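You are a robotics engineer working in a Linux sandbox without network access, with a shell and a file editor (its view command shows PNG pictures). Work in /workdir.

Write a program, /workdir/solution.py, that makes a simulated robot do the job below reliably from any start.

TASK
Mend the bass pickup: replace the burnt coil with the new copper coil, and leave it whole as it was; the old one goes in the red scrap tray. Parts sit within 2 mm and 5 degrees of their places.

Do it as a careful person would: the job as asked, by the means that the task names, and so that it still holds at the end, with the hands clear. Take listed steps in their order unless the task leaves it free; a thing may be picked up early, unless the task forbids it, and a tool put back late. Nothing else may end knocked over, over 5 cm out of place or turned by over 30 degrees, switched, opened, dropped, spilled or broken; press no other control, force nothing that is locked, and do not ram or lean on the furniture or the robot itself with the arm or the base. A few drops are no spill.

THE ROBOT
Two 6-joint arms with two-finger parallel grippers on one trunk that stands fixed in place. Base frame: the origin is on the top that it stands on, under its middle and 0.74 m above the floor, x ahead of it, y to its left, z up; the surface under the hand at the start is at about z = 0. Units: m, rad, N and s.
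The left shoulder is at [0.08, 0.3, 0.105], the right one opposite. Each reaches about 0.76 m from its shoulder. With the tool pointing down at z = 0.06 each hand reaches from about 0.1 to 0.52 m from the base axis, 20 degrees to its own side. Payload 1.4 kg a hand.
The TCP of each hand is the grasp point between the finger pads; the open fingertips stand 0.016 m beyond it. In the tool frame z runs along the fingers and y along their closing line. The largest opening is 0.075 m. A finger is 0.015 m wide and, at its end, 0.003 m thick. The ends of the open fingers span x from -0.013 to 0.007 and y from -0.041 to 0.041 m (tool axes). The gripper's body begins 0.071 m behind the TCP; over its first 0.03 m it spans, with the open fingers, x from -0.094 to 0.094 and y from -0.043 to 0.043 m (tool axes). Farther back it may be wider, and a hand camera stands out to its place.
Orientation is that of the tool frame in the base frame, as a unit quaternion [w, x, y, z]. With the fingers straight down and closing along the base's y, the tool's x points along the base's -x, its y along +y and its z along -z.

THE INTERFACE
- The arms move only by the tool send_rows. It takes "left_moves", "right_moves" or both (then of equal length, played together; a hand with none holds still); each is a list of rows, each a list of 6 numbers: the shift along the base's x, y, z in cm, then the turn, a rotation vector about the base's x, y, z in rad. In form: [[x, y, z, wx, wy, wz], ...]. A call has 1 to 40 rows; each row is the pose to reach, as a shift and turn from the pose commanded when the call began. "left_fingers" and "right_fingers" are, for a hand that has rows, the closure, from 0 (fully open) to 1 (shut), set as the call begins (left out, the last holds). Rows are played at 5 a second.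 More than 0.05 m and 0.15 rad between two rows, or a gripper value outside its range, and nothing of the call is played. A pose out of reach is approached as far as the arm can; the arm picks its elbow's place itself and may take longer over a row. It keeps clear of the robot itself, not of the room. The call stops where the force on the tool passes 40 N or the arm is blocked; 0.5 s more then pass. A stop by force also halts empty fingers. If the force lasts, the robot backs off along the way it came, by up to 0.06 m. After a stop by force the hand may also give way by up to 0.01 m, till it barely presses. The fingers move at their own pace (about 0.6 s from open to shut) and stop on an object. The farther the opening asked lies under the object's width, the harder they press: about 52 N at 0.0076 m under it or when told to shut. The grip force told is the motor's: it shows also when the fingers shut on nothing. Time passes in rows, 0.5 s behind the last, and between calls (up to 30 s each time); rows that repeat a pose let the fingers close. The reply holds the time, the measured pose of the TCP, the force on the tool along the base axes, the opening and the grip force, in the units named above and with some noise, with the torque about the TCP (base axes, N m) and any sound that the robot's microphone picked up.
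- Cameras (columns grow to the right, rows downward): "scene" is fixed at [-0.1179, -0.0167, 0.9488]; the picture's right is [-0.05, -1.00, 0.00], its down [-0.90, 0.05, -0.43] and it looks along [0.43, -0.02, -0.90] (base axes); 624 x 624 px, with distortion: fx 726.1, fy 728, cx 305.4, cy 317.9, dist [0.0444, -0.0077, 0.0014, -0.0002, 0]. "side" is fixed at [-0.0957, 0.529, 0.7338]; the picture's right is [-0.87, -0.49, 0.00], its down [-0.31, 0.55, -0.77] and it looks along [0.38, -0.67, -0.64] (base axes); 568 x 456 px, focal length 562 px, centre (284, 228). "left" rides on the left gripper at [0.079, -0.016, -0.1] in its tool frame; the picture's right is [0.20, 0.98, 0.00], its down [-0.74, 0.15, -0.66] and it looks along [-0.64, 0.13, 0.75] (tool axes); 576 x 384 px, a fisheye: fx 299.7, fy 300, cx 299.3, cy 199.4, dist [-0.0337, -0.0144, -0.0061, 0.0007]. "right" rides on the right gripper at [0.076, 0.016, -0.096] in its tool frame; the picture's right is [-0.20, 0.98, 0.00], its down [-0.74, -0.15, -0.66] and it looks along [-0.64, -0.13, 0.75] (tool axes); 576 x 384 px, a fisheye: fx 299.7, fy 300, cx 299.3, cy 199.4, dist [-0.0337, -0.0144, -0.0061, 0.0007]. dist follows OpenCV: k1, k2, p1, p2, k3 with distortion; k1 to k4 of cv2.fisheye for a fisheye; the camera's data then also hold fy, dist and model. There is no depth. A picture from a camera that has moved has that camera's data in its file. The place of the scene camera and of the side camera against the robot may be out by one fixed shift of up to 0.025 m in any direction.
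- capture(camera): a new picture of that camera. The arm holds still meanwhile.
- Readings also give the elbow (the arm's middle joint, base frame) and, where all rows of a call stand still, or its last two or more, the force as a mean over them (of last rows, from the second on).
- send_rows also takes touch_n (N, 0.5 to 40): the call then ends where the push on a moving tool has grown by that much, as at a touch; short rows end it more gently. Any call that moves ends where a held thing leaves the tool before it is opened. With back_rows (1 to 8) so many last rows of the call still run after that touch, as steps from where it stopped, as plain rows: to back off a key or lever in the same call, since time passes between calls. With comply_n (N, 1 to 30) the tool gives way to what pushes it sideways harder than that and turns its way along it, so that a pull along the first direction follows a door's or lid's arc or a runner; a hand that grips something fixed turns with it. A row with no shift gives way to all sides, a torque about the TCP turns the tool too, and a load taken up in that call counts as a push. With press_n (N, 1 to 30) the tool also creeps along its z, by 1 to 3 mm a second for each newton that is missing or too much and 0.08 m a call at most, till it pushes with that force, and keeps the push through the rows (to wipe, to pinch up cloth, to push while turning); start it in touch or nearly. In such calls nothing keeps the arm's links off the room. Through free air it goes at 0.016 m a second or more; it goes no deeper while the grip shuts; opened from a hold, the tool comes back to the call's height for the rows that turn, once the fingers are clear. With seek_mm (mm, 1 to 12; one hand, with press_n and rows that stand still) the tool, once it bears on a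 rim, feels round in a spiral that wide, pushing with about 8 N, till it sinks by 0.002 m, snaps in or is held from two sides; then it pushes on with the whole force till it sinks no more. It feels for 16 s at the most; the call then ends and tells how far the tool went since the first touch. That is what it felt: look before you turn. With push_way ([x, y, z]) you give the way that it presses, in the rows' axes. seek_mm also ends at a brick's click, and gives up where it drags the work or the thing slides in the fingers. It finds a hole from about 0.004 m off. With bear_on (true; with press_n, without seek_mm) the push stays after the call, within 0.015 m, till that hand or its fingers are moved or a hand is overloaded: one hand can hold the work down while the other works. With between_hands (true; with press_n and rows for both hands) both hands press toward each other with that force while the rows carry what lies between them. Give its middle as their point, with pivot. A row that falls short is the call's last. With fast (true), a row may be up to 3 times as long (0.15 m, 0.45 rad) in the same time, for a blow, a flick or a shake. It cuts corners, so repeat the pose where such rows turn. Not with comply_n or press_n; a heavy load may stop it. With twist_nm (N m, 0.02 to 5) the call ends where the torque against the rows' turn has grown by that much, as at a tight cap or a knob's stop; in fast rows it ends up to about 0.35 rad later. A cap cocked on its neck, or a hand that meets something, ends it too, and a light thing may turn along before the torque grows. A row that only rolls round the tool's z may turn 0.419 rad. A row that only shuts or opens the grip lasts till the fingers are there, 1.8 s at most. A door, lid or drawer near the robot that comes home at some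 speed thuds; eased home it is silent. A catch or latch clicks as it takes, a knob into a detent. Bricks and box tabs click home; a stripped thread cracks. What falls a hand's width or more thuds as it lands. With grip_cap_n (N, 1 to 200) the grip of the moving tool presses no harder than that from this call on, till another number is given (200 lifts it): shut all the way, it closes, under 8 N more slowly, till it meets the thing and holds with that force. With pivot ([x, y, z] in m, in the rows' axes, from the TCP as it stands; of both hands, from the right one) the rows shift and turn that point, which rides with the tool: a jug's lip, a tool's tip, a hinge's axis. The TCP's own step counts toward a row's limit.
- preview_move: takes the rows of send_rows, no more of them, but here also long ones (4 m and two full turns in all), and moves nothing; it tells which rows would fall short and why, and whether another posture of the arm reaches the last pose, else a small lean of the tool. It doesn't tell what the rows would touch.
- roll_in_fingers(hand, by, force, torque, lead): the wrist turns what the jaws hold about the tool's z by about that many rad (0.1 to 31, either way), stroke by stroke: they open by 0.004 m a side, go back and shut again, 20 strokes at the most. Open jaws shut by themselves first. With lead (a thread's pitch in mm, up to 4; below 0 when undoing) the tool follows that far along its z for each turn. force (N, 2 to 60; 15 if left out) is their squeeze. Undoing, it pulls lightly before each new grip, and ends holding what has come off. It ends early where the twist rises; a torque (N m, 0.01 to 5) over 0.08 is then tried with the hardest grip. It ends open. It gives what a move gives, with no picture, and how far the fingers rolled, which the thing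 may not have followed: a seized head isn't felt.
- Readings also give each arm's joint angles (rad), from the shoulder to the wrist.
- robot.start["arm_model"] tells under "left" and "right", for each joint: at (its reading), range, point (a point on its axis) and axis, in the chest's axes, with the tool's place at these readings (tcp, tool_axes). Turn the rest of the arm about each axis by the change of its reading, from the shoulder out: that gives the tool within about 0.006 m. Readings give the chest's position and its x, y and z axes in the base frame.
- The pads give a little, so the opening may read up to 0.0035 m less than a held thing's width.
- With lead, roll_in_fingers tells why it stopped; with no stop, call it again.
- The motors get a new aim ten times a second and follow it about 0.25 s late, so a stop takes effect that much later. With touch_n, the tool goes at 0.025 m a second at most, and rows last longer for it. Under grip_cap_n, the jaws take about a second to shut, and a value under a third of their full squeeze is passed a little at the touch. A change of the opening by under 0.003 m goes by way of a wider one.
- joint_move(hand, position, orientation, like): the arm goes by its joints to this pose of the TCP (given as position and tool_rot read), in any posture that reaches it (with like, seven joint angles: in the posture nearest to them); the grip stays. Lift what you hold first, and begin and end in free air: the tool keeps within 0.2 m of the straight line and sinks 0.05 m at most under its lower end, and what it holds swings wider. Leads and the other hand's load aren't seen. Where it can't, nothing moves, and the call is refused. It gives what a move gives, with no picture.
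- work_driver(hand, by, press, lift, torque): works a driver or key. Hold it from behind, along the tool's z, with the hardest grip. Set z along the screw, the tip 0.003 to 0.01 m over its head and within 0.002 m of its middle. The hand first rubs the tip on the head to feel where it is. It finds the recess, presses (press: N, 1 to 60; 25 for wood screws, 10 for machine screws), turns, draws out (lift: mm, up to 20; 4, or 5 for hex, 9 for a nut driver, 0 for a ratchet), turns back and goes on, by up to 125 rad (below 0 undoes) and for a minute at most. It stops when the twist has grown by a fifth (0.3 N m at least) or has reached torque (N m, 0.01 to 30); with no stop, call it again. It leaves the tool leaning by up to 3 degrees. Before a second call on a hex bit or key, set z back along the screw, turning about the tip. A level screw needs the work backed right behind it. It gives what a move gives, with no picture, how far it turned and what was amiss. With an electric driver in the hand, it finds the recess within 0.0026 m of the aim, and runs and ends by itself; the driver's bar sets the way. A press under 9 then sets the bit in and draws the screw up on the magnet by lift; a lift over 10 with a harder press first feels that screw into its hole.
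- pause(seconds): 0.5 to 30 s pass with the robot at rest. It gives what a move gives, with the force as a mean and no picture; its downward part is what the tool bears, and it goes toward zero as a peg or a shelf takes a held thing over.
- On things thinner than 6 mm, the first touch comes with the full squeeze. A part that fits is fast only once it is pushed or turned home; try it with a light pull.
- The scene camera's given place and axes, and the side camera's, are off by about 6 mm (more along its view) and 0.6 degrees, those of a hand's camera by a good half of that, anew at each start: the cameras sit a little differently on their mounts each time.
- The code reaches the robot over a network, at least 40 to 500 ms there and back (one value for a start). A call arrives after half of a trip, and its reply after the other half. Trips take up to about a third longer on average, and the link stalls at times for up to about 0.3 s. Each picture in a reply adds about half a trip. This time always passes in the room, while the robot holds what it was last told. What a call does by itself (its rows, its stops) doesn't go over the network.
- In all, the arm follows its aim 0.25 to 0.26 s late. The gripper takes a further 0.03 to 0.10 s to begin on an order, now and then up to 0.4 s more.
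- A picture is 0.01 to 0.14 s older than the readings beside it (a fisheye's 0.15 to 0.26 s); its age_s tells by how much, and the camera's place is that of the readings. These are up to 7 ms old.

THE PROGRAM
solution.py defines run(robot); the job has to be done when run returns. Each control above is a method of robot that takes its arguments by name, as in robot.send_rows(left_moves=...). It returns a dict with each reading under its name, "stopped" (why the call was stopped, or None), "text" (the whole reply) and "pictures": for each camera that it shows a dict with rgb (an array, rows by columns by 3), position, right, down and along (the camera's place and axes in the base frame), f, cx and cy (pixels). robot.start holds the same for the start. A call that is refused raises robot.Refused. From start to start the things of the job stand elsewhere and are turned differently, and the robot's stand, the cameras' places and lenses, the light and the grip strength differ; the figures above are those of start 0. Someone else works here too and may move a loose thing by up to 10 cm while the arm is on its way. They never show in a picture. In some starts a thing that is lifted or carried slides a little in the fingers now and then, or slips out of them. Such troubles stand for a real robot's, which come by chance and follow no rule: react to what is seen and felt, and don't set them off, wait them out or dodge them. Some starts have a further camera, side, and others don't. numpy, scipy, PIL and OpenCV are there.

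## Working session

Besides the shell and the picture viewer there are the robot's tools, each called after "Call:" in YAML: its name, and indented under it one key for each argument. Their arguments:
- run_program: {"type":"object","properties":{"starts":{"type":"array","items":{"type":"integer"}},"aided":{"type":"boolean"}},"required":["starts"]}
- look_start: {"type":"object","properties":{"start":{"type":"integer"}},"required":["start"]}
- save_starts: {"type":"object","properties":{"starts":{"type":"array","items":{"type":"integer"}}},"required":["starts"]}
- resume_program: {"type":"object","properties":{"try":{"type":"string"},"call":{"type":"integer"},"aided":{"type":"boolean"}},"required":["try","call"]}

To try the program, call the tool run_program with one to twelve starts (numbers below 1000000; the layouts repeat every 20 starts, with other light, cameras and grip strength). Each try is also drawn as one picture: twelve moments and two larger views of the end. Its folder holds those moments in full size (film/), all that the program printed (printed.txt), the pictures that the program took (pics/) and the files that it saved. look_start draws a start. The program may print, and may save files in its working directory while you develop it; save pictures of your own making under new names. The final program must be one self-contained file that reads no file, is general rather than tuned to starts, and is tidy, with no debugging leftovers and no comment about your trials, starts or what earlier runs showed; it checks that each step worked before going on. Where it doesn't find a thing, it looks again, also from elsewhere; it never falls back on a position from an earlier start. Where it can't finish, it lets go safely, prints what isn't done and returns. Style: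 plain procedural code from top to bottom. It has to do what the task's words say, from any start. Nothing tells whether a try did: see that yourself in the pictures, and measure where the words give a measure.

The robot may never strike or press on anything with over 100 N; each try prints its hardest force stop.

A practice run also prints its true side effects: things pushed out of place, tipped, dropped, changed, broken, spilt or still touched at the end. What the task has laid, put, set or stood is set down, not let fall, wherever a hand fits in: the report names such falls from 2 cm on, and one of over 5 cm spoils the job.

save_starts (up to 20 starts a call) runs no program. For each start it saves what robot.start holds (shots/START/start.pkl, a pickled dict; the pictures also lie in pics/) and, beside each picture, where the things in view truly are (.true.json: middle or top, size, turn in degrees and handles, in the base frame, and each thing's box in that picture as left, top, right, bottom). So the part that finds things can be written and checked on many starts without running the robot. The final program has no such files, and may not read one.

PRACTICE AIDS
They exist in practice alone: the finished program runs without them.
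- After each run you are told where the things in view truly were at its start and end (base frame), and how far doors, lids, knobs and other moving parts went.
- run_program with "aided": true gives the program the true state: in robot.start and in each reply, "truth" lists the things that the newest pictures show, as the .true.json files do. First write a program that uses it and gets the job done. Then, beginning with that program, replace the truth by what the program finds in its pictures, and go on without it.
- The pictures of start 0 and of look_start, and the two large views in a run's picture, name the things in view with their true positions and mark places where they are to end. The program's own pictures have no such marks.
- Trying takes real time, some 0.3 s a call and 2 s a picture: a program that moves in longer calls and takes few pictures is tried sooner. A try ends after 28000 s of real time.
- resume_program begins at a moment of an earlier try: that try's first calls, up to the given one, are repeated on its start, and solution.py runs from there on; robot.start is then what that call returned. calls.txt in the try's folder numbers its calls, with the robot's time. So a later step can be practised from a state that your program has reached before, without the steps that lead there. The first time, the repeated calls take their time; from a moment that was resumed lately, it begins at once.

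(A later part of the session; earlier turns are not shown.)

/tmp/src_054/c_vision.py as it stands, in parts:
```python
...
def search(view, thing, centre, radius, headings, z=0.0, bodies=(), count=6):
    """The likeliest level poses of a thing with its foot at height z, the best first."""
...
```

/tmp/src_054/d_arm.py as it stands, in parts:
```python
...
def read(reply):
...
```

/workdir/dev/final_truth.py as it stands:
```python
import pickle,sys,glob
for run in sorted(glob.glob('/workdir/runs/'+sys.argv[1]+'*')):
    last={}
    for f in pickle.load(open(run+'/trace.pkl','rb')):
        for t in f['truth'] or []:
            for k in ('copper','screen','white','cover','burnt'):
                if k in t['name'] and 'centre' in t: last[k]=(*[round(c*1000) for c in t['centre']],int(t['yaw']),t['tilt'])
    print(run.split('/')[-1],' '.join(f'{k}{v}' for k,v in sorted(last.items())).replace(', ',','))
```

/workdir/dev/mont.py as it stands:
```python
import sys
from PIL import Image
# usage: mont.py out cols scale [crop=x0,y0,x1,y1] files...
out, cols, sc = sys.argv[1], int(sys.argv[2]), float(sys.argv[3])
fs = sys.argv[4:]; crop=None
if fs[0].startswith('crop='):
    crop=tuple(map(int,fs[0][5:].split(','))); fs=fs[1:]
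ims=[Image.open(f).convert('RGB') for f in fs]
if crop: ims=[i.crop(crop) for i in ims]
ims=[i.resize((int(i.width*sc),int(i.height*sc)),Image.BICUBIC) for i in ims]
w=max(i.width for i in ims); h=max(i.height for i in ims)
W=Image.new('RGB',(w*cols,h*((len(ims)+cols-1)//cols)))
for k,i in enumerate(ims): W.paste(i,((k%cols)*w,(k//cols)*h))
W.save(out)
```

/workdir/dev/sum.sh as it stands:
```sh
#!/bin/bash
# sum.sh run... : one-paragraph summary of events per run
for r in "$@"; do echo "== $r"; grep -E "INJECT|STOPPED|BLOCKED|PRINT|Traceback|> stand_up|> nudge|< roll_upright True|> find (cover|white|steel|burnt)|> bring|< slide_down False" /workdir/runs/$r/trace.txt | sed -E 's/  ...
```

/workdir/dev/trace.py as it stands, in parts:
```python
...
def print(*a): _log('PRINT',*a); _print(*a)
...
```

Call:
run_program:
  starts: [190,191,192,193,194,195,196,197,198,199,207,209]
  aided: true

```text
start 190: the program ran to its end; ended at 414 s after 212 calls; force stops 0; side effects: none; picture: runs/054_start190/film.png
truly, at the start (base frame, m): copper coil middle [0.158, -0.023, 0.006], turned -109.0 degrees; white taped coil middle [0.269, -0.115, 0.044], turned -90.0 degrees; blue pickup cover middle [0.269, -0.115, 0.039], turned -90.0 degrees; scrap top [0.284, -0.275, 0.004], turned 0.0 degrees; valve shield middle [0.379, 0.275, 0.03], turned -90.0 degrees; valve shield middle [0.439, 0.275, 0.03], turned -90.0 degrees; valve shield middle [0.379, 0.219, 0.03], turned -90.0 degrees; green pilot jewel middle [0.319, 0.275, 0.009], turned -90.0 degrees; valve shield middle [0.379, 0.163, 0.03], turned -90.0 degrees; red scrap tray middle [0.284, -0.275, 0.013], turned 0.0 degrees; pointer knob middle [0.259, 0.275, 0.008], turned -100.0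 degrees; red fuse cap middle [0.319, 0.163, 0.01], turned -90.0 degrees; pointer knob middle [0.259, 0.219, 0.008], turned -145.0 degrees; red patch plug middle [0.31, -0.422, 0.007], turned -90.0 degrees; pointer knob middle [0.259, 0.163, 0.008], turned -60.0 degrees; pointer knob middle [0.199, 0.275, 0.008], turned -70.0 degrees
truly, at the end (base frame, m): copper coil middle [0.269, -0.115, 0.031], turned -90.0 degrees; white taped coil middle [0.269, -0.115, 0.044], turned -90.0 degrees; blue pickup cover middle [0.269, -0.115, 0.039], turned -90.0 degrees; burnt coil middle [0.281, -0.275, 0.01], turned -180.0 degrees; scrap top [0.284, -0.275, 0.004], turned 0.0 degrees; valve shield middle [0.379, 0.275, 0.03], turned -90.0 degrees; valve shield middle [0.439, 0.275, 0.03], turned -90.0 degrees; valve shield middle [0.379, 0.219, 0.03], turned -90.0 degrees; green pilot jewel middle [0.319, 0.275, 0.009], turned -90.0 degrees; valve shield middle [0.379, 0.163, 0.03], turned -90.0 degrees; pointer knob middle [0.259, 0.275, 0.008], turned -100.0 degrees; red scrap tray middle [0.284, -0.275, 0.013], turned 0.0 degrees; red fuse cap middle [0.319, 0.163, 0.01], turned -90.0 degrees; pointer knob middle [0.259, 0.219, 0.008], turned -145.0 degrees; red patch plug middle [0.31, -0.422, 0.007], turned -90.0 degrees; pointer knob middle [0.259, 0.163, 0.008], turned -60.0 degrees
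The pickup is mended and the burnt coil is in the scrap tray.

start 191: the program ran to its end; ended at 437 s after 231 calls; force stops 0; side effects: none; picture: runs/054_start191/film.png
truly, at the start (base frame, m): copper coil middle [0.372, -0.041, 0.006], turned 55.0 degrees; white taped coil middle [0.269, -0.115, 0.044], turned -90.0 degrees; blue pickup cover middle [0.269, -0.115, 0.039], turned -90.0 degrees; scrap top [0.177, -0.107, 0.004], turned 92.0 degrees; valve shield middle [0.379, 0.275, 0.03], turned -90.0 degrees; valve shield middle [0.439, 0.275, 0.03], turned -90.0 degrees; valve shield middle [0.379, 0.219, 0.03], turned -90.0 degrees; green pilot jewel middle [0.319, 0.275, 0.009], turned -90.0 degrees; valve shield middle [0.379, 0.163, 0.03], turned -90.0 degrees; pointer knob middle [0.259, 0.275, 0.008], turned -100.0 degrees; red fuse cap middle [0.319, 0.163, 0.01], turned -90.0 degrees; pointer knob middle [0.259, 0.219, 0.008], turned -145.0 degrees; red patch plug middle [0.31, -0.422, 0.007], turned -90.0 degrees; pointer knob middle [0.259, 0.163, 0.008], turned -60.0 degrees; pointer knob middle [0.199, 0.275, 0.008], turned -70.0 degrees; red patch plug middle [0.31, -0.464, 0.007], turned -90.0 degrees
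truly, at the end (base frame, m): copper coil middle [0.269, -0.115, 0.03], turned -90.0 degrees; white taped coil middle [0.269, -0.115, 0.044], turned -90.0 degrees; blue pickup cover middle [0.269, -0.115, 0.039], turned -90.0 degrees; burnt coil middle [0.178, -0.11, 0.01], turned -88.0 degrees; scrap top [0.177, -0.107, 0.004], turned 92.0 degrees; valve shield middle [0.379, 0.275, 0.03], turned -90.0 degrees; valve shield middle [0.439, 0.275, 0.03], turned -90.0 degrees; valve shield middle [0.379, 0.219, 0.03], turned -90.0 degrees; green pilot jewel middle [0.319, 0.275, 0.009], turned -90.0 degrees; valve shield middle [0.379, 0.163, 0.03], turned -90.0 degrees; pointer knob middle [0.259, 0.275, 0.008], turned -100.0 degrees; red fuse cap middle [0.319, 0.163, 0.01], turned -90.0 degrees; pointer knob middle [0.259, 0.219, 0.008], turned -145.0 degrees; red patch plug middle [0.31, -0.422, 0.007], turned -90.0 degrees; pointer knob middle [0.259, 0.163, 0.008], turned -60.0 degrees; pointer knob middle [0.199, 0.275, 0.008], turned -70.0 degrees
The pickup is mended and the burnt coil is in the scrap tray.

start 192: the program ran to its end; ended at 410 s after 214 calls; force stops 0; side effects: none; picture: runs/054_start192/film.png
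truly, at the start (base frame, m): copper coil middle [0.188, -0.081, 0.006], turned -163.0 degrees; white taped coil middle [0.319, -0.115, 0.044], turned -90.0 degrees; blue pickup cover middle [0.319, -0.115, 0.039], turned -90.0 degrees; scrap top [0.334, -0.275, 0.004], turned 0.0 degrees; valve shield middle [0.429, 0.219, 0.03], turned -90.0 degrees; valve shield middle [0.429, 0.163, 0.03], turned -90.0 degrees; valve shield middle [0.429, 0.275, 0.03], turned -90.0 degrees; red scrap tray middle [0.334, -0.275, 0.013], turned 0.0 degrees; red fuse cap middle [0.369, 0.163, 0.01], turned -90.0 degrees; green pilot jewel middle [0.369, 0.275, 0.009], turned -90.0 degrees; pointer knob middle [0.309, 0.219, 0.008], turned -145.0 degrees; valve shield middle [0.489, 0.275, 0.03], turned -90.0 degrees; pointer knob middle [0.309, 0.163, 0.008], turned -60.0 degrees; pointer knob middle [0.309, 0.275, 0.008], turned -100.0 degrees; red patch plug middle [0.36, -0.422, 0.007], turned -90.0 degrees; pointer knob middle [0.249, 0.219, 0.008], turned -125.0 degrees
truly, at the end (base frame, m): copper coil middle [0.319, -0.115, 0.03], turned -90.0 degrees; white taped coil middle [0.319, -0.115, 0.044], turned -90.0 degrees; blue pickup cover middle [0.319, -0.115, 0.039], turned -90.0 degrees; burnt coil middle [0.333, -0.275, 0.01], turned 180.0 degrees; scrap top [0.334, -0.275, 0.004], turned 0.0 degrees; valve shield middle [0.429, 0.219, 0.03], turned -90.0 degrees; valve shield middle [0.429, 0.163, 0.03], turned -90.0 degrees; valve shield middle [0.429, 0.275, 0.03], turned -90.0 degrees; red fuse cap middle [0.369, 0.163, 0.01], turned -90.0 degrees; green pilot jewel middle [0.369, 0.275, 0.009], turned -90.0 degrees; pointer knob middle [0.309, 0.219,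 0.008], turned -145.0 degrees; valve shield middle [0.489, 0.275, 0.03], turned -90.0 degrees; red scrap tray middle [0.334, -0.275, 0.013], turned 0.0 degrees; pointer knob middle [0.309, 0.163, 0.008], turned -60.0 degrees; pointer knob middle [0.309, 0.275, 0.008], turned -100.0 degrees; pointer knob middle [0.249, 0.219, 0.008], turned -125.0 degrees
The pickup is mended and the burnt coil is in the scrap tray.

start 193: the program ran to its end; ended at 434 s after 196 calls; force stops 0; side effects: none; picture: runs/054_start193/film.png
truly, at the start (base frame, m): copper coil middle [0.156, -0.081, 0.006], turned 130.0 degrees; blue pickup cover middle [0.269, -0.115, 0.039], turned -90.0 degrees; scrap top [0.284, -0.275, 0.004], turned 0.0 degrees; valve shield middle [0.379, 0.275, 0.03], turned -90.0 degrees; valve shield middle [0.439, 0.275, 0.03], turned -90.0 degrees; valve shield middle [0.379, 0.219, 0.03], turned -90.0 degrees; green pilot jewel middle [0.319, 0.275, 0.009], turned -90.0 degrees; valve shield middle [0.379, 0.163, 0.03], turned -90.0 degrees; red scrap tray middle [0.284, -0.275, 0.013], turned 0.0 degrees; pointer knob middle [0.259, 0.275, 0.008], turned -100.0 degrees; red fuse cap middle [0.319, 0.163, 0.01], turned -90.0 degrees; pointer knob middle [0.259, 0.219, 0.008], turned -145.0 degrees; red patch plug middle [0.31, -0.422, 0.007], turned -90.0 degrees; pointer knob middle [0.259, 0.163, 0.008], turned -60.0 degrees; pointer knob middle [0.199, 0.275, 0.008], turned -70.0 degrees; red patch plug middle [0.31, -0.464, 0.007], turned -90.0 degrees
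truly, at the end (base frame, m): copper coil middle [0.269, -0.115, 0.03], turned -90.0 degrees; white taped coil middle [0.269, -0.115, 0.044], turned -90.0 degrees; blue pickup cover middle [0.269, -0.115, 0.039], turned -90.0 degrees; burnt coil middle [0.283, -0.276, 0.01], turned 180.0 degrees; scrap top [0.284, -0.275, 0.004], turned 0.0 degrees; valve shield middle [0.379, 0.275, 0.03], turned -90.0 degrees; valve shield middle [0.439, 0.275, 0.03], turned -90.0 degrees; valve shield middle [0.379, 0.219, 0.03], turned -90.0 degrees; green pilot jewel middle [0.319, 0.275, 0.009], turned -90.0 degrees; valve shield middle [0.379, 0.163, 0.03], turned -90.0 degrees; pointer knob middle [0.259, 0.275, 0.008], turned -100.0 degrees; red scrap tray middle [0.284, -0.275, 0.013], turned 0.0 degrees; red fuse cap middle [0.319, 0.163, 0.01], turned -90.0 degrees; pointer knob middle [0.259, 0.219, 0.008], turned -145.0 degrees; red patch plug middle [0.31, -0.422, 0.007], turned -90.0 degrees; pointer knob middle [0.259, 0.163, 0.008], turned -60.0 degrees
The pickup is mended and the burnt coil is in the scrap tray.

start 194: the program ran to its end; ended at 447 s after 237 calls; force stops 0; side effects: none; picture: runs/054_start194/film.png
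truly, at the start (base frame, m): copper coil middle [0.217, 0.049, 0.006], turned -112.0 degrees; blue pickup cover middle [0.269, -0.115, 0.039], turned -90.0 degrees; scrap top [0.284, -0.275, 0.004], turned 0.0 degrees; valve shield middle [0.379, 0.275, 0.03], turned -90.0 degrees; valve shield middle [0.439, 0.275, 0.03], turned -90.0 degrees; valve shield middle [0.379, 0.219, 0.03], turned -90.0 degrees; green pilot jewel middle [0.319, 0.275, 0.009], turned -90.0 degrees; valve shield middle [0.379, 0.163, 0.03], turned -90.0 degrees; red scrap tray middle [0.284, -0.275, 0.013], turned 0.0 degrees; pointer knob middle [0.259, 0.275, 0.008], turned -100.0 degrees; red fuse cap middle [0.319, 0.163, 0.01], turned -90.0 degrees; pointer knob middle [0.259, 0.219, 0.008], turned -145.0 degrees; red patch plug middle [0.31, -0.422, 0.007], turned -90.0 degrees; pickup leaflet middle [0.508, -0.125, 0.133], turned -92.0 degrees; pointer knob middle [0.259, 0.163, 0.008], turned -60.0 degrees; pointer knob middle [0.199, 0.275, 0.008], turned -70.0 degrees
truly, at the end (base frame, m): copper coil middle [0.269, -0.115, 0.03], turned -90.0 degrees; white taped coil middle [0.269, -0.115, 0.044], turned -90.0 degrees; blue pickup cover middle [0.269, -0.115, 0.039], turned -90.0 degrees; burnt coil middle [0.282, -0.275, 0.01], turned 180.0 degrees; scrap top [0.284, -0.275, 0.004], turned 0.0 degrees; valve shield middle [0.379, 0.275, 0.03], turned -90.0 degrees; valve shield middle [0.439, 0.275, 0.03], turned -90.0 degrees; valve shield middle [0.379, 0.219, 0.03], turned -90.0 degrees; green pilot jewel middle [0.319, 0.275, 0.009], turned -90.0 degrees; valve shield middle [0.379, 0.163, 0.03], turned -90.0 degrees; pointer knob middle [0.259, 0.275, 0.008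], turned -100.0 degrees; red scrap tray middle [0.284, -0.275, 0.013], turned 0.0 degrees; red fuse cap middle [0.319, 0.163, 0.01], turned -90.0 degrees; pointer knob middle [0.259, 0.219, 0.008], turned -145.0 degrees; pickup leaflet middle [0.508, -0.125, 0.133], turned -92.0 degrees; red patch plug middle [0.31, -0.422, 0.007], turned -90.0 degrees
The pickup is mended and the burnt coil is in the scrap tray.

start 195: the program ran to its end; ended at 453 s after 224 calls; force stops 0; side effects: none; picture: runs/054_start195/film.png
truly, at the start (base frame, m): copper coil middle [0.394, -0.101, 0.006], turned -54.0 degrees; white taped coil middle [0.269, -0.115, 0.044], turned -90.0 degrees; blue pickup cover middle [0.269, -0.115, 0.039], turned -90.0 degrees; scrap top [0.284, -0.275, 0.004], turned 0.0 degrees; valve shield middle [0.379, 0.275, 0.03], turned -90.0 degrees; valve shield middle [0.439, 0.275, 0.03], turned -90.0 degrees; valve shield middle [0.379, 0.219, 0.03], turned -90.0 degrees; green pilot jewel middle [0.319, 0.275, 0.009], turned -90.0 degrees; valve shield middle [0.379, 0.163, 0.03], turned -90.0 degrees; red scrap tray middle [0.284, -0.275, 0.013], turned 0.0 degrees; pointer knob middle [0.259, 0.275, 0.008], turned -100.0 degrees; red fuse cap middle [0.319, 0.163, 0.01], turned -90.0 degrees; pointer knob middle [0.259, 0.219, 0.008], turned -145.0 degrees; red patch plug middle [0.31, -0.422, 0.007], turned -90.0 degrees; pointer knob middle [0.259, 0.163, 0.008], turned -60.0 degrees; pointer knob middle [0.199, 0.275, 0.008], turned -70.0 degrees
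truly, at the end (base frame, m): copper coil middle [0.269, -0.115, 0.031], turned -90.0 degrees; white taped coil middle [0.269, -0.115, 0.044], turned -90.0 degrees; blue pickup cover middle [0.269, -0.115, 0.039], turned -90.0 degrees; burnt coil middle [0.282, -0.275, 0.01], turned 180.0 degrees; scrap top [0.284, -0.275, 0.004], turned 0.0 degrees; valve shield middle [0.379, 0.275, 0.03], turned -90.0 degrees; valve shield middle [0.439, 0.275, 0.03], turned -90.0 degrees; valve shield middle [0.379, 0.219, 0.03], turned -90.0 degrees; green pilot jewel middle [0.319, 0.275, 0.009], turned -90.0 degrees; valve shield middle [0.379, 0.163, 0.03], turned -90.0 degrees; pointer knob middle [0.259, 0.275, 0.008], turned -100.0 degrees; red scrap tray middle [0.284, -0.275, 0.013], turned 0.0 degrees; red fuse cap middle [0.319, 0.163, 0.01], turned -90.0 degrees; pointer knob middle [0.259, 0.219, 0.008], turned -145.0 degrees; red patch plug middle [0.31, -0.422, 0.007], turned -90.0 degrees; pointer knob middle [0.259, 0.163, 0.008], turned -60.0 degrees
The pickup is mended and the burnt coil is in the scrap tray.

start 196: the program ran to its end; ended at 401 s after 213 calls; force stops 0; side effects: none; picture: runs/054_start196/film.png
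truly, at the start (base frame, m): copper coil middle [0.148, -0.08, 0.006], turned -112.0 degrees; white taped coil middle [0.319, -0.165, 0.044], turned -90.0 degrees; blue pickup cover middle [0.319, -0.165, 0.039], turned -90.0 degrees; scrap top [0.334, -0.325, 0.004], turned 0.0 degrees; valve shield middle [0.429, 0.225, 0.03], turned -90.0 degrees; red scrap tray middle [0.334, -0.325, 0.013], turned 0.0 degrees; green pilot jewel middle [0.369, 0.225, 0.009], turned -90.0 degrees; valve shield middle [0.489, 0.225, 0.03], turned -90.0 degrees; valve shield middle [0.429, 0.169, 0.03], turned -90.0 degrees; pointer knob middle [0.309, 0.225, 0.008], turned -100.0 degrees; amplifier chassis middle [0.334, 0.45, 0.063], turned -90.0 degrees; pointer knob middle [0.309, 0.169, 0.008], turned -145.0 degrees; pointer knob middle [0.249, 0.225, 0.008], turned -70.0 degrees; valve shield middle [0.429, 0.113, 0.03], turned -90.0 degrees; red patch plug middle [0.36, -0.472, 0.007], turned -90.0 degrees; red fuse cap middle [0.369, 0.113, 0.01], turned -90.0 degrees
truly, at the end (base frame, m): copper coil middle [0.319, -0.165, 0.03], turned -90.0 degrees; white taped coil middle [0.319, -0.165, 0.044], turned -90.0 degrees; blue pickup cover middle [0.319, -0.165, 0.039], turned -90.0 degrees; burnt coil middle [0.332, -0.326, 0.01], turned 180.0 degrees; scrap top [0.334, -0.325, 0.004], turned 0.0 degrees; valve shield middle [0.429, 0.225, 0.03], turned -90.0 degrees; green pilot jewel middle [0.369, 0.225, 0.009], turned -90.0 degrees; red scrap tray middle [0.334, -0.325, 0.013], turned 0.0 degrees; valve shield middle [0.489, 0.225, 0.03], turned -90.0 degrees; valve shield middle [0.429, 0.169, 0.03], turned -90.0 degrees; pointer knob middle [0.309, 0.225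, 0.008], turned -100.0 degrees; amplifier chassis middle [0.334, 0.45, 0.063], turned -90.0 degrees; pointer knob middle [0.309, 0.169, 0.008], turned -145.0 degrees; pointer knob middle [0.249, 0.225, 0.008], turned -70.0 degrees; valve shield middle [0.429, 0.113, 0.03], turned -90.0 degrees; red fuse cap middle [0.369, 0.113, 0.01], turned -90.0 degrees
The pickup is mended and the burnt coil is in the scrap tray.

start 197: the program ran to its end; ended at 516 s after 230 calls; force stops 0; side effects: none; picture: runs/054_start197/film.png
truly, at the start (base frame, m): copper coil middle [0.204, 0.038, 0.006], turned -77.0 degrees; white taped coil middle [0.269, -0.115, 0.044], turned -90.0 degrees; blue pickup cover middle [0.269, -0.115, 0.039], turned -90.0 degrees; scrap top [0.284, -0.275, 0.004], turned 0.0 degrees; valve shield middle [0.379, 0.275, 0.03], turned -90.0 degrees; valve shield middle [0.439, 0.275, 0.03], turned -90.0 degrees; valve shield middle [0.379, 0.219, 0.03], turned -90.0 degrees; green pilot jewel middle [0.319, 0.275, 0.009], turned -90.0 degrees; valve shield middle [0.379, 0.163, 0.03], turned -90.0 degrees; red scrap tray middle [0.284, -0.275, 0.013], turned 0.0 degrees; pointer knob middle [0.259, 0.275, 0.008], turned -100.0 degrees; red fuse cap middle [0.319, 0.163, 0.01], turned -90.0 degrees; pointer knob middle [0.259, 0.219, 0.008], turned -145.0 degrees; red patch plug middle [0.31, -0.422, 0.007], turned -90.0 degrees; pointer knob middle [0.259, 0.163, 0.008], turned -60.0 degrees; pointer knob middle [0.199, 0.275, 0.008], turned -70.0 degrees
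truly, at the end (base frame, m): copper coil middle [0.269, -0.115, 0.031], turned -90.0 degrees; white taped coil middle [0.269, -0.115, 0.044], turned -90.0 degrees; blue pickup cover middle [0.269, -0.115, 0.039], turned -90.0 degrees; burnt coil middle [0.282, -0.276, 0.01], turned -180.0 degrees; scrap top [0.284, -0.275, 0.004], turned 0.0 degrees; valve shield middle [0.379, 0.275, 0.03], turned -90.0 degrees; valve shield middle [0.439, 0.275, 0.03], turned -90.0 degrees; valve shield middle [0.379, 0.219, 0.03], turned -90.0 degrees; green pilot jewel middle [0.319, 0.275, 0.009], turned -90.0 degrees; valve shield middle [0.379, 0.163, 0.03], turned -90.0 degrees; pointer knob middle [0.259, 0.275, 0.008], turned -100.0 degrees; red scrap tray middle [0.284, -0.275, 0.013], turned 0.0 degrees; red fuse cap middle [0.319, 0.163, 0.01], turned -90.0 degrees; pointer knob middle [0.259, 0.219, 0.008], turned -145.0 degrees; red patch plug middle [0.31, -0.422, 0.007], turned -90.0 degrees; pointer knob middle [0.259, 0.163, 0.008], turned -60.0 degrees
The pickup is mended and the burnt coil is in the scrap tray.

start 198: the program ran to its end; ended at 444 s after 223 calls; force stops 0; side effects: none; picture: runs/054_start198/film.png
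truly, at the start (base frame, m): copper coil middle [0.127, 0.014, 0.006], turned -128.0 degrees; blue pickup cover middle [0.269, -0.115, 0.039], turned -90.0 degrees; scrap top [0.284, -0.275, 0.004], turned 0.0 degrees; valve shield middle [0.379, 0.275, 0.03], turned -90.0 degrees; valve shield middle [0.439, 0.275, 0.03], turned -90.0 degrees; valve shield middle [0.379, 0.219, 0.03], turned -90.0 degrees; green pilot jewel middle [0.319, 0.275, 0.009], turned -90.0 degrees; valve shield middle [0.379, 0.163, 0.03], turned -90.0 degrees; red scrap tray middle [0.284, -0.275, 0.013], turned 0.0 degrees; pointer knob middle [0.259, 0.275, 0.008], turned -100.0 degrees; red fuse cap middle [0.319, 0.163, 0.01], turned -90.0 degrees; pointer knob middle [0.259, 0.219, 0.008], turned -145.0 degrees; red patch plug middle [0.31, -0.422, 0.007], turned -90.0 degrees; pointer knob middle [0.259, 0.163, 0.008], turned -60.0 degrees; pointer knob middle [0.199, 0.275, 0.008], turned -70.0 degrees; red patch plug middle [0.31, -0.464, 0.007], turned -90.0 degrees
truly, at the end (base frame, m): copper coil middle [0.269, -0.115, 0.031], turned -90.0 degrees; blue pickup cover middle [0.269, -0.115, 0.039], turned -90.0 degrees; burnt coil middle [0.283, -0.275, 0.01], turned -180.0 degrees; scrap top [0.284, -0.275, 0.004], turned 0.0 degrees; valve shield middle [0.379, 0.275, 0.03], turned -90.0 degrees; valve shield middle [0.439, 0.275, 0.03], turned -90.0 degrees; valve shield middle [0.379, 0.219, 0.03], turned -90.0 degrees; green pilot jewel middle [0.319, 0.275, 0.009], turned -90.0 degrees; valve shield middle [0.379, 0.163, 0.03], turned -90.0 degrees; pointer knob middle [0.259, 0.275, 0.008], turned -100.0 degrees; red fuse cap middle [0.319, 0.163, 0.01],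 turned -90.0 degrees; pointer knob middle [0.259, 0.219, 0.008], turned -145.0 degrees; red scrap tray middle [0.284, -0.275, 0.013], turned 0.0 degrees; pointer knob middle [0.259, 0.163, 0.008], turned -60.0 degrees; red patch plug middle [0.31, -0.422, 0.007], turned -90.0 degrees; pointer knob middle [0.199, 0.275, 0.008], turned -70.0 degrees
The pickup is mended and the burnt coil is in the scrap tray.

start 199: the program ran to its end; ended at 446 s after 224 calls; force stops 0; side effects: none; picture: runs/054_start199/film.png
truly, at the start (base frame, m): copper coil middle [0.217, -0.125, 0.006], turned 109.0 degrees; white taped coil middle [0.319, -0.115, 0.044], turned -90.0 degrees; blue pickup cover middle [0.319, -0.115, 0.039], turned -90.0 degrees; scrap top [0.334, -0.275, 0.004], turned 0.0 degrees; valve shield middle [0.429, 0.219, 0.03], turned -90.0 degrees; valve shield middle [0.429, 0.275, 0.03], turned -90.0 degrees; valve shield middle [0.429, 0.163, 0.03], turned -90.0 degrees; red fuse cap middle [0.369, 0.163, 0.01], turned -90.0 degrees; green pilot jewel middle [0.369, 0.275, 0.009], turned -90.0 degrees; red scrap tray middle [0.334, -0.275, 0.013], turned 0.0 degrees; pointer knob middle [0.309, 0.219, 0.008], turned -145.0 degrees; valve shield middle [0.489, 0.275, 0.03], turned -90.0 degrees; pointer knob middle [0.309, 0.275, 0.008], turned -100.0 degrees; pointer knob middle [0.309, 0.163, 0.008], turned -60.0 degrees; red patch plug middle [0.36, -0.422, 0.007], turned -90.0 degrees; pointer knob middle [0.249, 0.219, 0.008], turned -125.0 degrees
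truly, at the end (base frame, m): copper coil middle [0.319, -0.115, 0.031], turned -90.0 degrees; white taped coil middle [0.319, -0.115, 0.044], turned -90.0 degrees; blue pickup cover middle [0.319, -0.115, 0.039], turned -90.0 degrees; burnt coil middle [0.332, -0.275, 0.01], turned 180.0 degrees; scrap top [0.334, -0.275, 0.004], turned 0.0 degrees; valve shield middle [0.429, 0.219, 0.03], turned -90.0 degrees; valve shield middle [0.429, 0.275, 0.03], turned -90.0 degrees; valve shield middle [0.429, 0.163, 0.03], turned -90.0 degrees; red fuse cap middle [0.369, 0.163, 0.01], turned -90.0 degrees; green pilot jewel middle [0.369, 0.275, 0.009], turned -90.0 degrees; pointer knob middle [0.309, 0.219, 0.008], turned -145.0 degrees; valve shield middle [0.489, 0.275, 0.03], turned -90.0 degrees; red scrap tray middle [0.334, -0.275, 0.013], turned 0.0 degrees; pointer knob middle [0.309, 0.275, 0.008], turned -100.0 degrees; pointer knob middle [0.309, 0.163, 0.008], turned -60.0 degrees; pointer knob middle [0.249, 0.219, 0.008], turned -125.0 degrees
The pickup is mended and the burnt coil is in the scrap tray.

start 207: the program ran to its end; ended at 457 s after 210 calls; force stops 0; side effects: none; picture: runs/054_start207/film.png
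truly, at the start (base frame, m): copper coil middle [0.339, 0.024, 0.006], turned 132.0 degrees; blue pickup cover middle [0.269, -0.115, 0.039], turned -90.0 degrees; scrap top [0.284, -0.275, 0.004], turned 0.0 degrees; valve shield middle [0.379, 0.275, 0.03], turned -90.0 degrees; valve shield middle [0.439, 0.275, 0.03], turned -90.0 degrees; valve shield middle [0.379, 0.219, 0.03], turned -90.0 degrees; green pilot jewel middle [0.319, 0.275, 0.009], turned -90.0 degrees; valve shield middle [0.379, 0.163, 0.03], turned -90.0 degrees; red scrap tray middle [0.284, -0.275, 0.013], turned 0.0 degrees; pointer knob middle [0.259, 0.275, 0.008], turned -100.0 degrees; red fuse cap middle [0.319, 0.163, 0.01], turned -90.0 degrees; pointer knob middle [0.259, 0.219, 0.008], turned -145.0 degrees; red patch plug middle [0.31, -0.422, 0.007], turned -90.0 degrees; pickup leaflet middle [0.532, -0.126, 0.133], turned -94.0 degrees; pointer knob middle [0.259, 0.163, 0.008], turned -60.0 degrees; pointer knob middle [0.199, 0.275, 0.008], turned -70.0 degrees
truly, at the end (base frame, m): copper coil middle [0.269, -0.115, 0.03], turned -90.0 degrees; blue pickup cover middle [0.269, -0.115, 0.039], turned -90.0 degrees; burnt coil middle [0.283, -0.275, 0.01], turned 180.0 degrees; scrap top [0.284, -0.275, 0.004], turned 0.0 degrees; valve shield middle [0.379, 0.275, 0.03], turned -90.0 degrees; valve shield middle [0.439, 0.275, 0.03], turned -90.0 degrees; valve shield middle [0.379, 0.219, 0.03], turned -90.0 degrees; green pilot jewel middle [0.319, 0.275, 0.009], turned -90.0 degrees; valve shield middle [0.379, 0.163, 0.03], turned -90.0 degrees; pointer knob middle [0.259, 0.275, 0.008], turned -100.0 degrees; red scrap tray middle [0.284, -0.275, 0.013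], turned 0.0 degrees; red fuse cap middle [0.319, 0.163, 0.01], turned -90.0 degrees; pointer knob middle [0.259, 0.219, 0.008], turned -145.0 degrees; pickup leaflet middle [0.532, -0.126, 0.133], turned -94.0 degrees; pointer knob middle [0.259, 0.163, 0.008], turned -60.0 degrees; red patch plug middle [0.31, -0.422, 0.007], turned -90.0 degrees
The pickup is mended and the burnt coil is in the scrap tray.

start 209: the program ran to its end; ended at 401 s after 201 calls; force stops 0; side effects: none; picture: runs/054_start209/film.png
truly, at the start (base frame, m): copper coil middle [0.15, 0.074, 0.006], turned -14.0 degrees; white taped coil middle [0.269, -0.115, 0.044], turned -90.0 degrees; blue pickup cover middle [0.269, -0.115, 0.039], turned -90.0 degrees; scrap top [0.284, -0.275, 0.004], turned 0.0 degrees; valve shield middle [0.379, 0.275, 0.03], turned -90.0 degrees; valve shield middle [0.439, 0.275, 0.03], turned -90.0 degrees; valve shield middle [0.379, 0.219, 0.03], turned -90.0 degrees; green pilot jewel middle [0.319, 0.275, 0.009], turned -90.0 degrees; valve shield middle [0.379, 0.163, 0.03], turned -90.0 degrees; red scrap tray middle [0.284, -0.275, 0.013], turned 0.0 degrees; pointer knob middle [0.259, 0.275, 0.008], turned -100.0 degrees; red fuse cap middle [0.319, 0.163, 0.01], turned -90.0 degrees; pointer knob middle [0.259, 0.219, 0.008], turned -145.0 degrees; red patch plug middle [0.31, -0.422, 0.007], turned -90.0 degrees; pointer knob middle [0.259, 0.163, 0.008], turned -60.0 degrees; pointer knob middle [0.199, 0.275, 0.008], turned -70.0 degrees
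truly, at the end (base frame, m): copper coil middle [0.269, -0.115, 0.03], turned -90.0 degrees; blue pickup cover middle [0.269, -0.115, 0.039], turned -90.0 degrees; burnt coil middle [0.284, -0.275, 0.01], turned 180.0 degrees; scrap top [0.284, -0.275, 0.004], turned 0.0 degrees; valve shield middle [0.379, 0.275, 0.03], turned -90.0 degrees; valve shield middle [0.439, 0.275, 0.03], turned -90.0 degrees; valve shield middle [0.379, 0.219, 0.03], turned -90.0 degrees; green pilot jewel middle [0.319, 0.275, 0.009], turned -90.0 degrees; valve shield middle [0.379, 0.163, 0.03], turned -90.0 degrees; pointer knob middle [0.259, 0.275, 0.008], turned -100.0 degrees; red fuse cap middle [0.319, 0.163, 0.01], turned -90.0 degrees; red scrap tray middle [0.284, -0.275, 0.013], turned 0.0 degrees; pointer knob middle [0.259, 0.219, 0.008], turned -145.0 degrees; red patch plug middle [0.31, -0.422, 0.007], turned -90.0 degrees; pointer knob middle [0.259, 0.163, 0.008], turned -60.0 degrees; pointer knob middle [0.199, 0.275, 0.008], turned -70.0 degrees
The pickup is mended and the burnt coil is in the scrap tray.
```

```bash
cd /workdir && dev/sum.sh $(cd runs; ls -d 054_*) | grep -v "^==" | sed -E 's/[0-9]+ (cover|white|screen|copper|burnt) (park|fit|scrap_tray) \| //g' | cut -c1-200; python3 dev/nudged.py 054 051; python3 dev/final_truth.py 054 2>&1 | tail -13 | cut -c1-200; python3 dev/mont.py /tmp/a.png 2 1 start0/pics/000_scene.png start0/pics/000_side.png; grep -h -A12 '"pickup leaflet' shots/*/pics/000_scene.true.json | head -30
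```

```text
210 PRINT The pickup is mended and the b | 
229 PRINT The pickup is mended and the b | 
212 PRINT The pickup is mended and the b | 
194 PRINT The pickup is mended and the b | 
235 PRINT The pickup is mended and the b | 
222 PRINT The pickup is mended and the b | 
211 PRINT The pickup is mended and the b | 
140 < slide_down False | 228 PRINT The pickup is mended and the b | 
221 PRINT The pickup is mended and the b | 
222 PRINT The pickup is mended and the b | 
208 PRINT The pickup is mended and the b | 
199 PRINT The pickup is mended and the b | 
051_start180 {} {'cover': 66}
051_start181 {'pickup leaflet': 40} {'cover': 67, 'screen': 72}
051_start182 {'valve shield': 5} {'white': 52}
051_start183 {} {'white': 60}
051_start184 {} {'copper': 61}
051_start185 {} {'cover': 62, 'screen': 53}
054_start190 {} {}
054_start191 {} {}
054_start192 {} {'cover': 29}
054_start193 {} {'cover': 60, 'screen': 49}
054_start194 {} {'white': 65, 'screen': 46}
054_start195 {} {}
054_start196 {} {'screen': 34}
054_start197 {} {}
054_start198 {} {}
054_start199 {} {}
054_start207 {} {'white': 66}
054_start209 {} {'cover': 62}
054_start190 burnt(281,-275,10,-180,0) copper(269,-115,31,-90,0) cover(269,-115,39,-90,0) screen(269,-115,40,-90,0) white(269,-115,44,-90,0)
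054_start191 burnt(178,-110,10,-88,0) copper(269,-115,30,-90,0) cover(269,-115,39,-90,0) screen(269,-115,40,-90,0) white(269,-115,44,-90,0)
054_start192 burnt(333,-275,10,180,0) copper(319,-115,30,-90,0) cover(319,-115,39,-90,0) screen(319,-115,40,-90,0) white(319,-115,44,-90,0)
054_start193 burnt(283,-276,10,180,0) copper(269,-115,30,-90,0) cover(269,-115,39,-90,0) screen(269,-115,40,-90,0) white(269,-115,44,-90,0)
054_start194 burnt(282,-275,10,180,0) copper(269,-115,30,-90,0) cover(269,-115,39,-90,0) screen(269,-115,40,-90,0) white(269,-115,44,-90,0)
054_start195 burnt(282,-275,10,180,0) copper(269,-115,31,-90,0) cover(269,-115,39,-90,0) screen(269,-115,40,-90,0) white(269,-115,44,-90,0)
054_start196 burnt(332,-326,10,180,0) copper(319,-165,30,-90,0) cover(319,-165,39,-90,0) screen(319,-165,40,-90,0) white(319,-165,44,-90,0)
054_start197 burnt(282,-276,10,-180,0) copper(269,-115,31,-90,0) cover(269,-115,39,-90,0) screen(269,-115,40,-90,0) white(269,-115,44,-90,0)
054_start198 burnt(283,-275,10,-180,0) copper(269,-115,31,-90,0) cover(269,-115,39,-90,0) screen(269,-115,40,-90,0) white(269,-115,44,-90,0)
054_start199 burnt(332,-275,10,180,0) copper(319,-115,31,-90,0) cover(319,-115,39,-90,0) screen(319,-115,40,-90,0) white(319,-115,44,-90,0)
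054_start207 burnt(283,-275,10,180,0) copper(269,-115,30,-90,0) cover(269,-115,39,-90,0) screen(269,-115,40,-90,0) white(269,-115,44,-90,0)
054_start209 burnt(284,-275,10,180,0) copper(269,-115,30,-90,0) cover(269,-115,39,-90,0) screen(269,-115,40,-90,0) white(269,-115,44,-90,0)
{"time_s": 0.0, "things": [{"name": "copper coil", "centre": [0.217, 0.049, 0.006], "size": [0.086, 0.021, 0.011], "yaw": -112.0, "tilt": 0, "foot_top_z": [0.0, 0.011], "box": [240, 342, 296, 357]}, {"name": "blue pickup cover", "centre": [0.269, -0.115, 0.039], "size": [0.093, 0.026, 0.027], "yaw": -90.0, "tilt": 0, "foot_top_z": [0.025, 0.053], "box": [323, 257, 386, 298]}, {"name": "scrap", "top": [0.284, -0.275, 0.004], "size": [0.134, 0.084], "yaw": 0.0}, {"name": "valve shield", "centre": [0.379, 0.275, 0.03], "size": [0.027, 0.027, 0.06], "yaw": -90.0, "tilt": 0, "foot_top_z": [0.0, 0.06], "box": [80, 288, 109, 316]}, {"name": "valve shield", "centre": [0.439, 0.275, 0.03], "size": [0.027, 0.027, 0.06], "yaw": -90.0, "tilt": 0, "foot_top_z": [0.0, 0.06], "box": [70, 256, 100, 283]}, {"name": "valve shield", "centre": [0.379, 0.219, 0.03], "size": [0.027, 0.027, 0.06], "yaw": -90.0, "tilt": 0, "foot_top_z": [0.0, 0.06], "box": [116, 275, 143, 304]}, {"name": "green pilot jewel", "centre": [0.319, 0.275, 0.009], "size": [0.019, 0.018, 0.017], "yaw": -90.0, "tilt": 0, "foot_top_z": [0.0, 0.017], "box": [104, 334, 118, 347]}, {"name": "valve shield", "centre": [0.379, 0.163, 0.03], "size": [0.027, 0.027, 0.06], "yaw": -90.0, "tilt": 0, "foot_top_z": [0.0, 0.06], "box": [151, 263, 177, 292]}, {"name": "red scrap tray", "centre": [0.284, -0.275, 0.013], "size": [0.14, 0.09, 0.026], "yaw": 0.0, "tilt": 0, "foot_top_z": [0.0, 0.026], "box": [399, 194, 484, 289]}, {"name": "pointer knob", "centre":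 [0.259, 0.275, 0.008], "size": [0.023, 0.022, 0.016], "yaw": -100.0, "tilt": 0, "foot_top_z": [0.0, 0.016], "box": [113, 369, 130, 384]}, {"name": "red fuse cap", "centre": [0.319, 0.163, 0.01], "size": [0.019, 0.018, 0.02], "yaw": -90.0, "tilt": 0, "foot_top_z": [0.0, 0.02], "box": [171, 308, 186, 323]}, {"name": "pointer knob", "centre": [0.259, 0.219, 0.008], "size": [0.023, 0.022, 0.016], "yaw": -145.0, "tilt": 0, "foot_top_z": [0.0, 0.016], "box": [148, 356, 164, 371]}, {"name": "red patch plug", "centre": [0.31, -0.422, 0.007], "size": [0.014, 0.014, 0.07], "yaw": -90.0, "tilt": 90, "foot_top_z": [0.0, 0.014], "box": [503, 182, 508, 192]}, {"name": "pickup leaflet", "centre": [0.509, -0.124, 0.133], "size": [0.42, 0.193, 0.265], "yaw": -92.0, "tilt": 0, "foot_top_z": [0.0, 0.265], "box": [138, -5, 441, 245]}, {"name": "pointer knob", "centre": [0.259, 0.163, 0.008], "size": [0.023, 0.022, 0.016], "yaw": -60.0, "tilt": 0, "foot_top_z": [0.0, 0.016], "box": [183, 343, 199, 359]}, {"name": "pointer knob", "centre": [0.199, 0.275, 0.008], "size": [0.023, 0.022, 0.016], "yaw": -70.0, "tilt": 0, "foot_top_z": [0.0, 0.016], "box": [124, 405, 141, 420]}]}
--
{"time_s": 0.0, "things": [{"name": "copper coil", "centre": [0.339, 0.024, 0.006], "size": [0.086, 0.021, 0.011], "yaw": 132.0, "tilt": 0, "foot_top_z": [0.0, 0.011], "box": [222, 346, 237, 403]}, {"name": "white taped coil", "centre": [0.269, -0.115, 0.044], "size": [0.086, 0.018, 0.013], "yaw": -90.0, "tilt": 0, "foot_top_z": [0.037, 0.05]}, {"name": "blue pickup cover", "centre": [0.269, -0.115, 0.039], "size": [0.093, 0.026, 0.027], "yaw": -90.0, "tilt": 0, "foot_top_z": [0.025, 0.053], "box": [295, 300, 347, 360]}, {"name": "scrap", "top": [0.284, -0.275, 0.004], "size": [0.134, 0.084], "yaw": 0.0}, {"name": "valve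 shield", "centre": [0.379, 0.275, 0.03], "size": [0.027, 0.027, 0.06], "yaw": -90.0, "tilt": 0, "foot_top_z": [0.0, 0.06], "box": [72, 476, 105, 498]}, {"name": "valve shield", "centre": [0.439, 0.275, 0.03], "size": [0.027, 0.027, 0.06], "yaw": -90.0, "tilt": 0, "foot_top_z": [0.0, 0.06], "box": [42, 452, 77, 471]}, {"name": "valve shield", "centre": [0.379, 0.219, 0.03], "size": [0.027, 0.027, 0.06], "yaw": -90.0, "tilt": 0, "foot_top_z": [0.0, 0.06], "box": [101, 444, 133, 468]}, {"name": "green pilot jewel", "centre": [0.319, 0.275, 0.009], "size": [0.019, 0.018, 0.017], "yaw": -90.0, "tilt": 0, "foot_top_z": [0.0, 0.017], "box": [117, 508, 132, 522]}, {"name": "valve shield", "centre": [0.379, 0.163, 0.03], "size": [0.027, 0.027, 0.06], "yaw": -90.0, "tilt": 0, "foot_top_z": [0.0, 0.06], "box": [130, 414, 158, 438]}, {"name": "red scrap tray", "centre": [0.284, -0.275, 0.013], "size": [0.14, 0.09, 0.026], "yaw": 0.0, "tilt": 0, "foot_top_z": [0.0, 0.026], "box": [327, 211, 426, 301]}, {"name": "pointer knob", "centre": [0.259, 0.275, 0.008], "size": [0.023, 0.022, 0.016], "yaw": -100.0, "tilt": 0, "foot_top_z": [0.0, 0.016], "box": [145, 534, 163, 552]}, {"name": "red fuse cap", "centre": [0.319, 0.163, 0.01], "size": [0.019, 0.018, 0.02], "yaw": -90.0, "tilt": 0, "foot_top_z": [0.0, 0.02], "box": [169, 446, 185, 461]}, {"name": "pointer knob", "centre": [0.259, 0.219, 0.008], "size": [0.023, 0.022, 0.016], "yaw": -145.0, "tilt": 0, "foot_top_z": [0.0, 0.016], "box": [173, 503, 189, 520]}, {"name": "red patch plug", "centre": [0.31, -0.422, 0.007], "size": [0.014, 0.014, 0.07], "yaw": -90.0, "tilt": 90, "foot_top_z": [0.0, 0.014], "box": [400, 173, 434, 200]}, {"name": "pickup leaflet", "centre": [0.532, -0.126, 0.133], "size": [0.42, 0.193, 0.265], "yaw": -94.0, "tilt":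 0, "foot_top_z": [0.0, 0.265], "box": [8, 36, 332, 363]}, {"name": "pointer knob", "centre": [0.259, 0.163, 0.008], "size": [0.023, 0.022, 0.016], "yaw": -60.0, "tilt": 0, "foot_top_z": [0.0, 0.016], "box": [199, 473, 216, 488]}]}
--
{"time_s": 0.0, "things": [{"name": "copper coil", "centre": [0.411, -0.236, 0.006], "size": [0.086, 0.021, 0.011], "yaw": 97.0, "tilt": 0, "foot_top_z": [0.0, 0.011], "box": [334, 273, 375, 302]}, {"name": "white taped coil", "centre": [0.319, -0.215, 0.044], "size": [0.086, 0.018, 0.013], "yaw": -90.0, "tilt": 0, "foot_top_z": [0.037, 0.05]}, {"name": "blue pickup cover", "centre": [0.319, -0.215, 0.039], "size": [0.093, 0.026, 0.027], "yaw": -90.0, "tilt": 0, "foot_top_z": [0.025, 0.053], "box": [342, 306, 396, 344]}, {"name": "scrap", "top": [0.334, -0.375, 0.004], "size": [0.134, 0.084], "yaw": 0.0}, {"name": "amplifier chassis", "centre": [0.334, 0.4, 0.063], "size": [0.35, 0.18, 0.126], "yaw": -90.0, "tilt": 0, "foot_top_z": [0.0, 0.126], "box": [-16, 367, 152, 506]}, {"name": "red scrap tray", "centre": [0.334, -0.375, 0.013], "size": [0.14, 0.09, 0.026], "yaw": 0.0, "tilt": 0, "foot_top_z": [0.0, 0.026], "box": [401, 252, 465, 332]}, {"name": "valve shield", "centre": [0.429, 0.175, 0.03], "size": [0.027, 0.027, 0.06], "yaw": -90.0, "tilt": 0, "foot_top_z": [0.0, 0.06], "box": [131, 346, 155, 372]}, {"name": "green pilot jewel", "centre": [0.369, 0.175, 0.009], "size": [0.019, 0.018, 0.017], "yaw": -90.0, "tilt": 0, "foot_top_z": [0.0, 0.017], "box": [151, 387, 163, 399]}, {"name": "valve shield", "centre": [0.489, 0.175, 0.03], "size": [0.027, 0.027, 0.06], "yaw": -90.0, "tilt": 0, "foot_top_z": [0.0, 0.06], "box": [120, 317, 145, 344]}, {"name": "pointer knob", "centre": [0.309, 0.175, 0.008], "size": [0.023, 0.022, 0.016], "yaw":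 -100.0, "tilt": 0, "foot_top_z": [0.0, 0.016], "box": [161, 417, 175, 432]}, {"name": "valve shield", "centre": [0.429, 0.119, 0.03], "size": [0.027, 0.027, 0.06], "yaw": -90.0, "tilt": 0, "foot_top_z": [0.0, 0.06], "box": [162, 334, 184, 360]}, {"name": "pickup leaflet", "centre": [0.597, -0.178, 0.133], "size": [0.42, 0.193, 0.265], "yaw": -96.0, "tilt": 0, "foot_top_z": [0.0, 0.265], "box": [146, 77, 402, 294]}, {"name": "pointer knob", "centre": [0.249, 0.175, 0.008], "size": [0.023, 0.022, 0.016], "yaw": -70.0, "tilt": 0, "foot_top_z": [0.0, 0.016], "box": [173, 449, 186, 463]}, {"name": "pointer knob", "centre": [0.309, 0.119, 0.008], "size": [0.023, 0.022, 0.016], "yaw": -145.0, "tilt": 0, "foot_top_z": [0.0, 0.016], "box": [192, 404, 206, 418]}, {"name": "amplifier leaflet", "centre": [0.633, 0.4, 0.133], "size": [0.42, 0.193, 0.265], "yaw": -90.0, "tilt": 0, "foot_top_z": [0.0, 0.265], "box": [-15, 167, 121, 343]}, {"name": "valve shield", "centre": [0.429, 0.063, 0.03], "size": [0.027, 0.027, 0.06], "yaw": -90.0, "tilt": 0, "foot_top_z": [0.0, 0.06], "box": [192, 322, 213, 348]}]}
```

View /tmp/a.png

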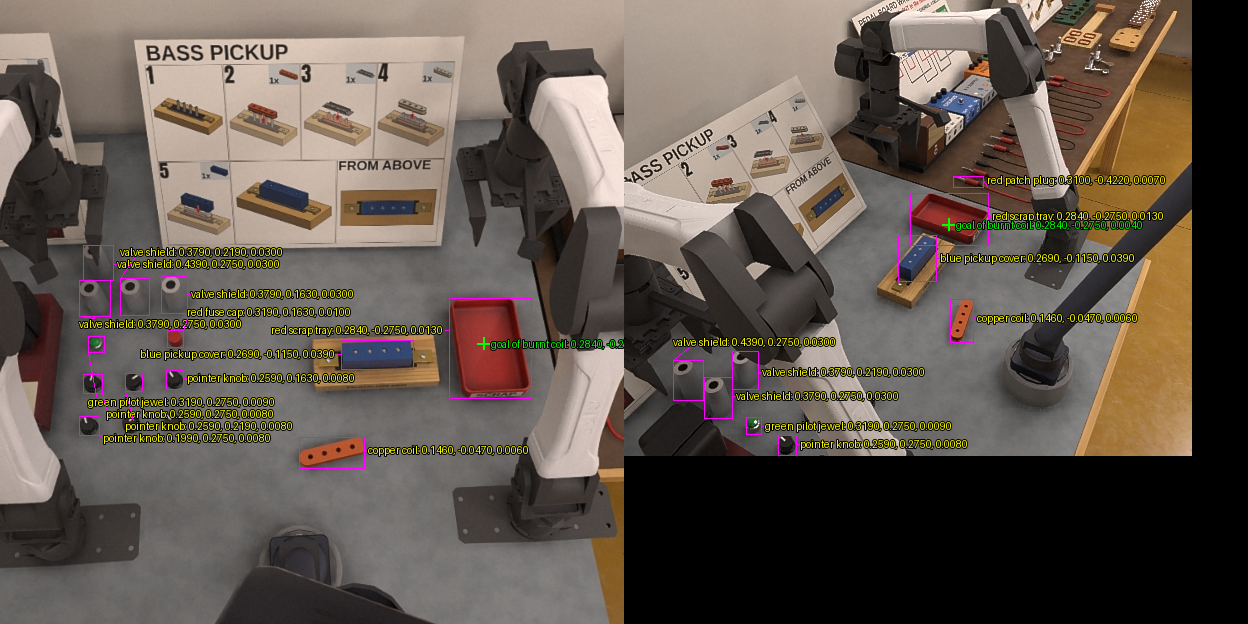

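```bash
cd /workdir; python3 dev/nudged.py 02 03 04 | grep -v " {} " | cut -c1-150; python3 - <<'E'
import glob,re
for f in sorted(glob.glob('/workdir/runs/0[2-5]*/trace.txt')):
    L=open(f).read().split('\n');inside=None;out=[]
    for i,l in enumerate(L):
        m=re.search(r'> find (.*)',l)
        if m: inside=m.group(1)
        if '< find' in l: inside=None
        m=re.search(r'move \((\S+) (\S+) 115.0 h(\S+)',l)
        if inside and m and 'true' in L[i+1]+'true':
            ok='< find True' in L[i+2]
            if not ok or float(m.group(1))>400: out.append('%s(%s,%s,h%s)%s'%(inside[:6],m.group(1)[:-2],m.group(2)[:-2],m.group(3)[:-2],'ok' if ok else ''))
    if out: print(f[14:-10],' '.join(sorted(set(out))[:5]))
E
```

```text
020_start46 {'pickup leaflet': 25} {'screen': -7}
021_start50 {'pickup leaflet': 27} {}
026_start77 {'pickup leaflet': 65} {'screen': 37}
033_start130 {'pickup leaflet': 54} {}
047_start170 {'red scrap tray': 2} {}
047_start171 {'pickup leaflet': 39} {}
047_start173 {'red scrap tray': 6} {'cover': 69, 'screen': 55}
047_start179 {'pickup leaflet': 22} {'cover': 37}
026_start59 holder(309,-141,h-90)
026_start68 copper(423,-260,h-83)ok
031_start80 copper(344,-114,h-85) copper(344,-114,h-86) copper(344,-115,h-85) copper(345,-115,h-85) copper(351,-111,h-84)
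031_start88 copper(427,-263,h-83)ok
032_start109 steel (167,-158,h-89)
033_start128 copper(436,-269,h-83)ok
033_start130 steel (166,-131,h-88) steel (167,-131,h-87) steel (192,-150,h-88) steel (251,-140,h-94) steel (257,-143,h-91)
035_start130 steel (165,-132,h-89) steel (496,-206,h-91)
040_start148 copper(411,-260,h-82)ok
046_start306 cover (447,-209,h-90)ok
047_start171 steel (179,0,h-90) steel (180,-0,h-90) steel (182,28,h-90) steel (187,27,h-89) steel (480,-157,h-85)
047_start175 copper(405,-101,h125)ok
047_start179 cover(429,-109,h-85) cover(431,-109,h-85) cover(432,-110,h-85)ok cover(457,-117,h-85)
051_start181 white (507,-326,h162)
```

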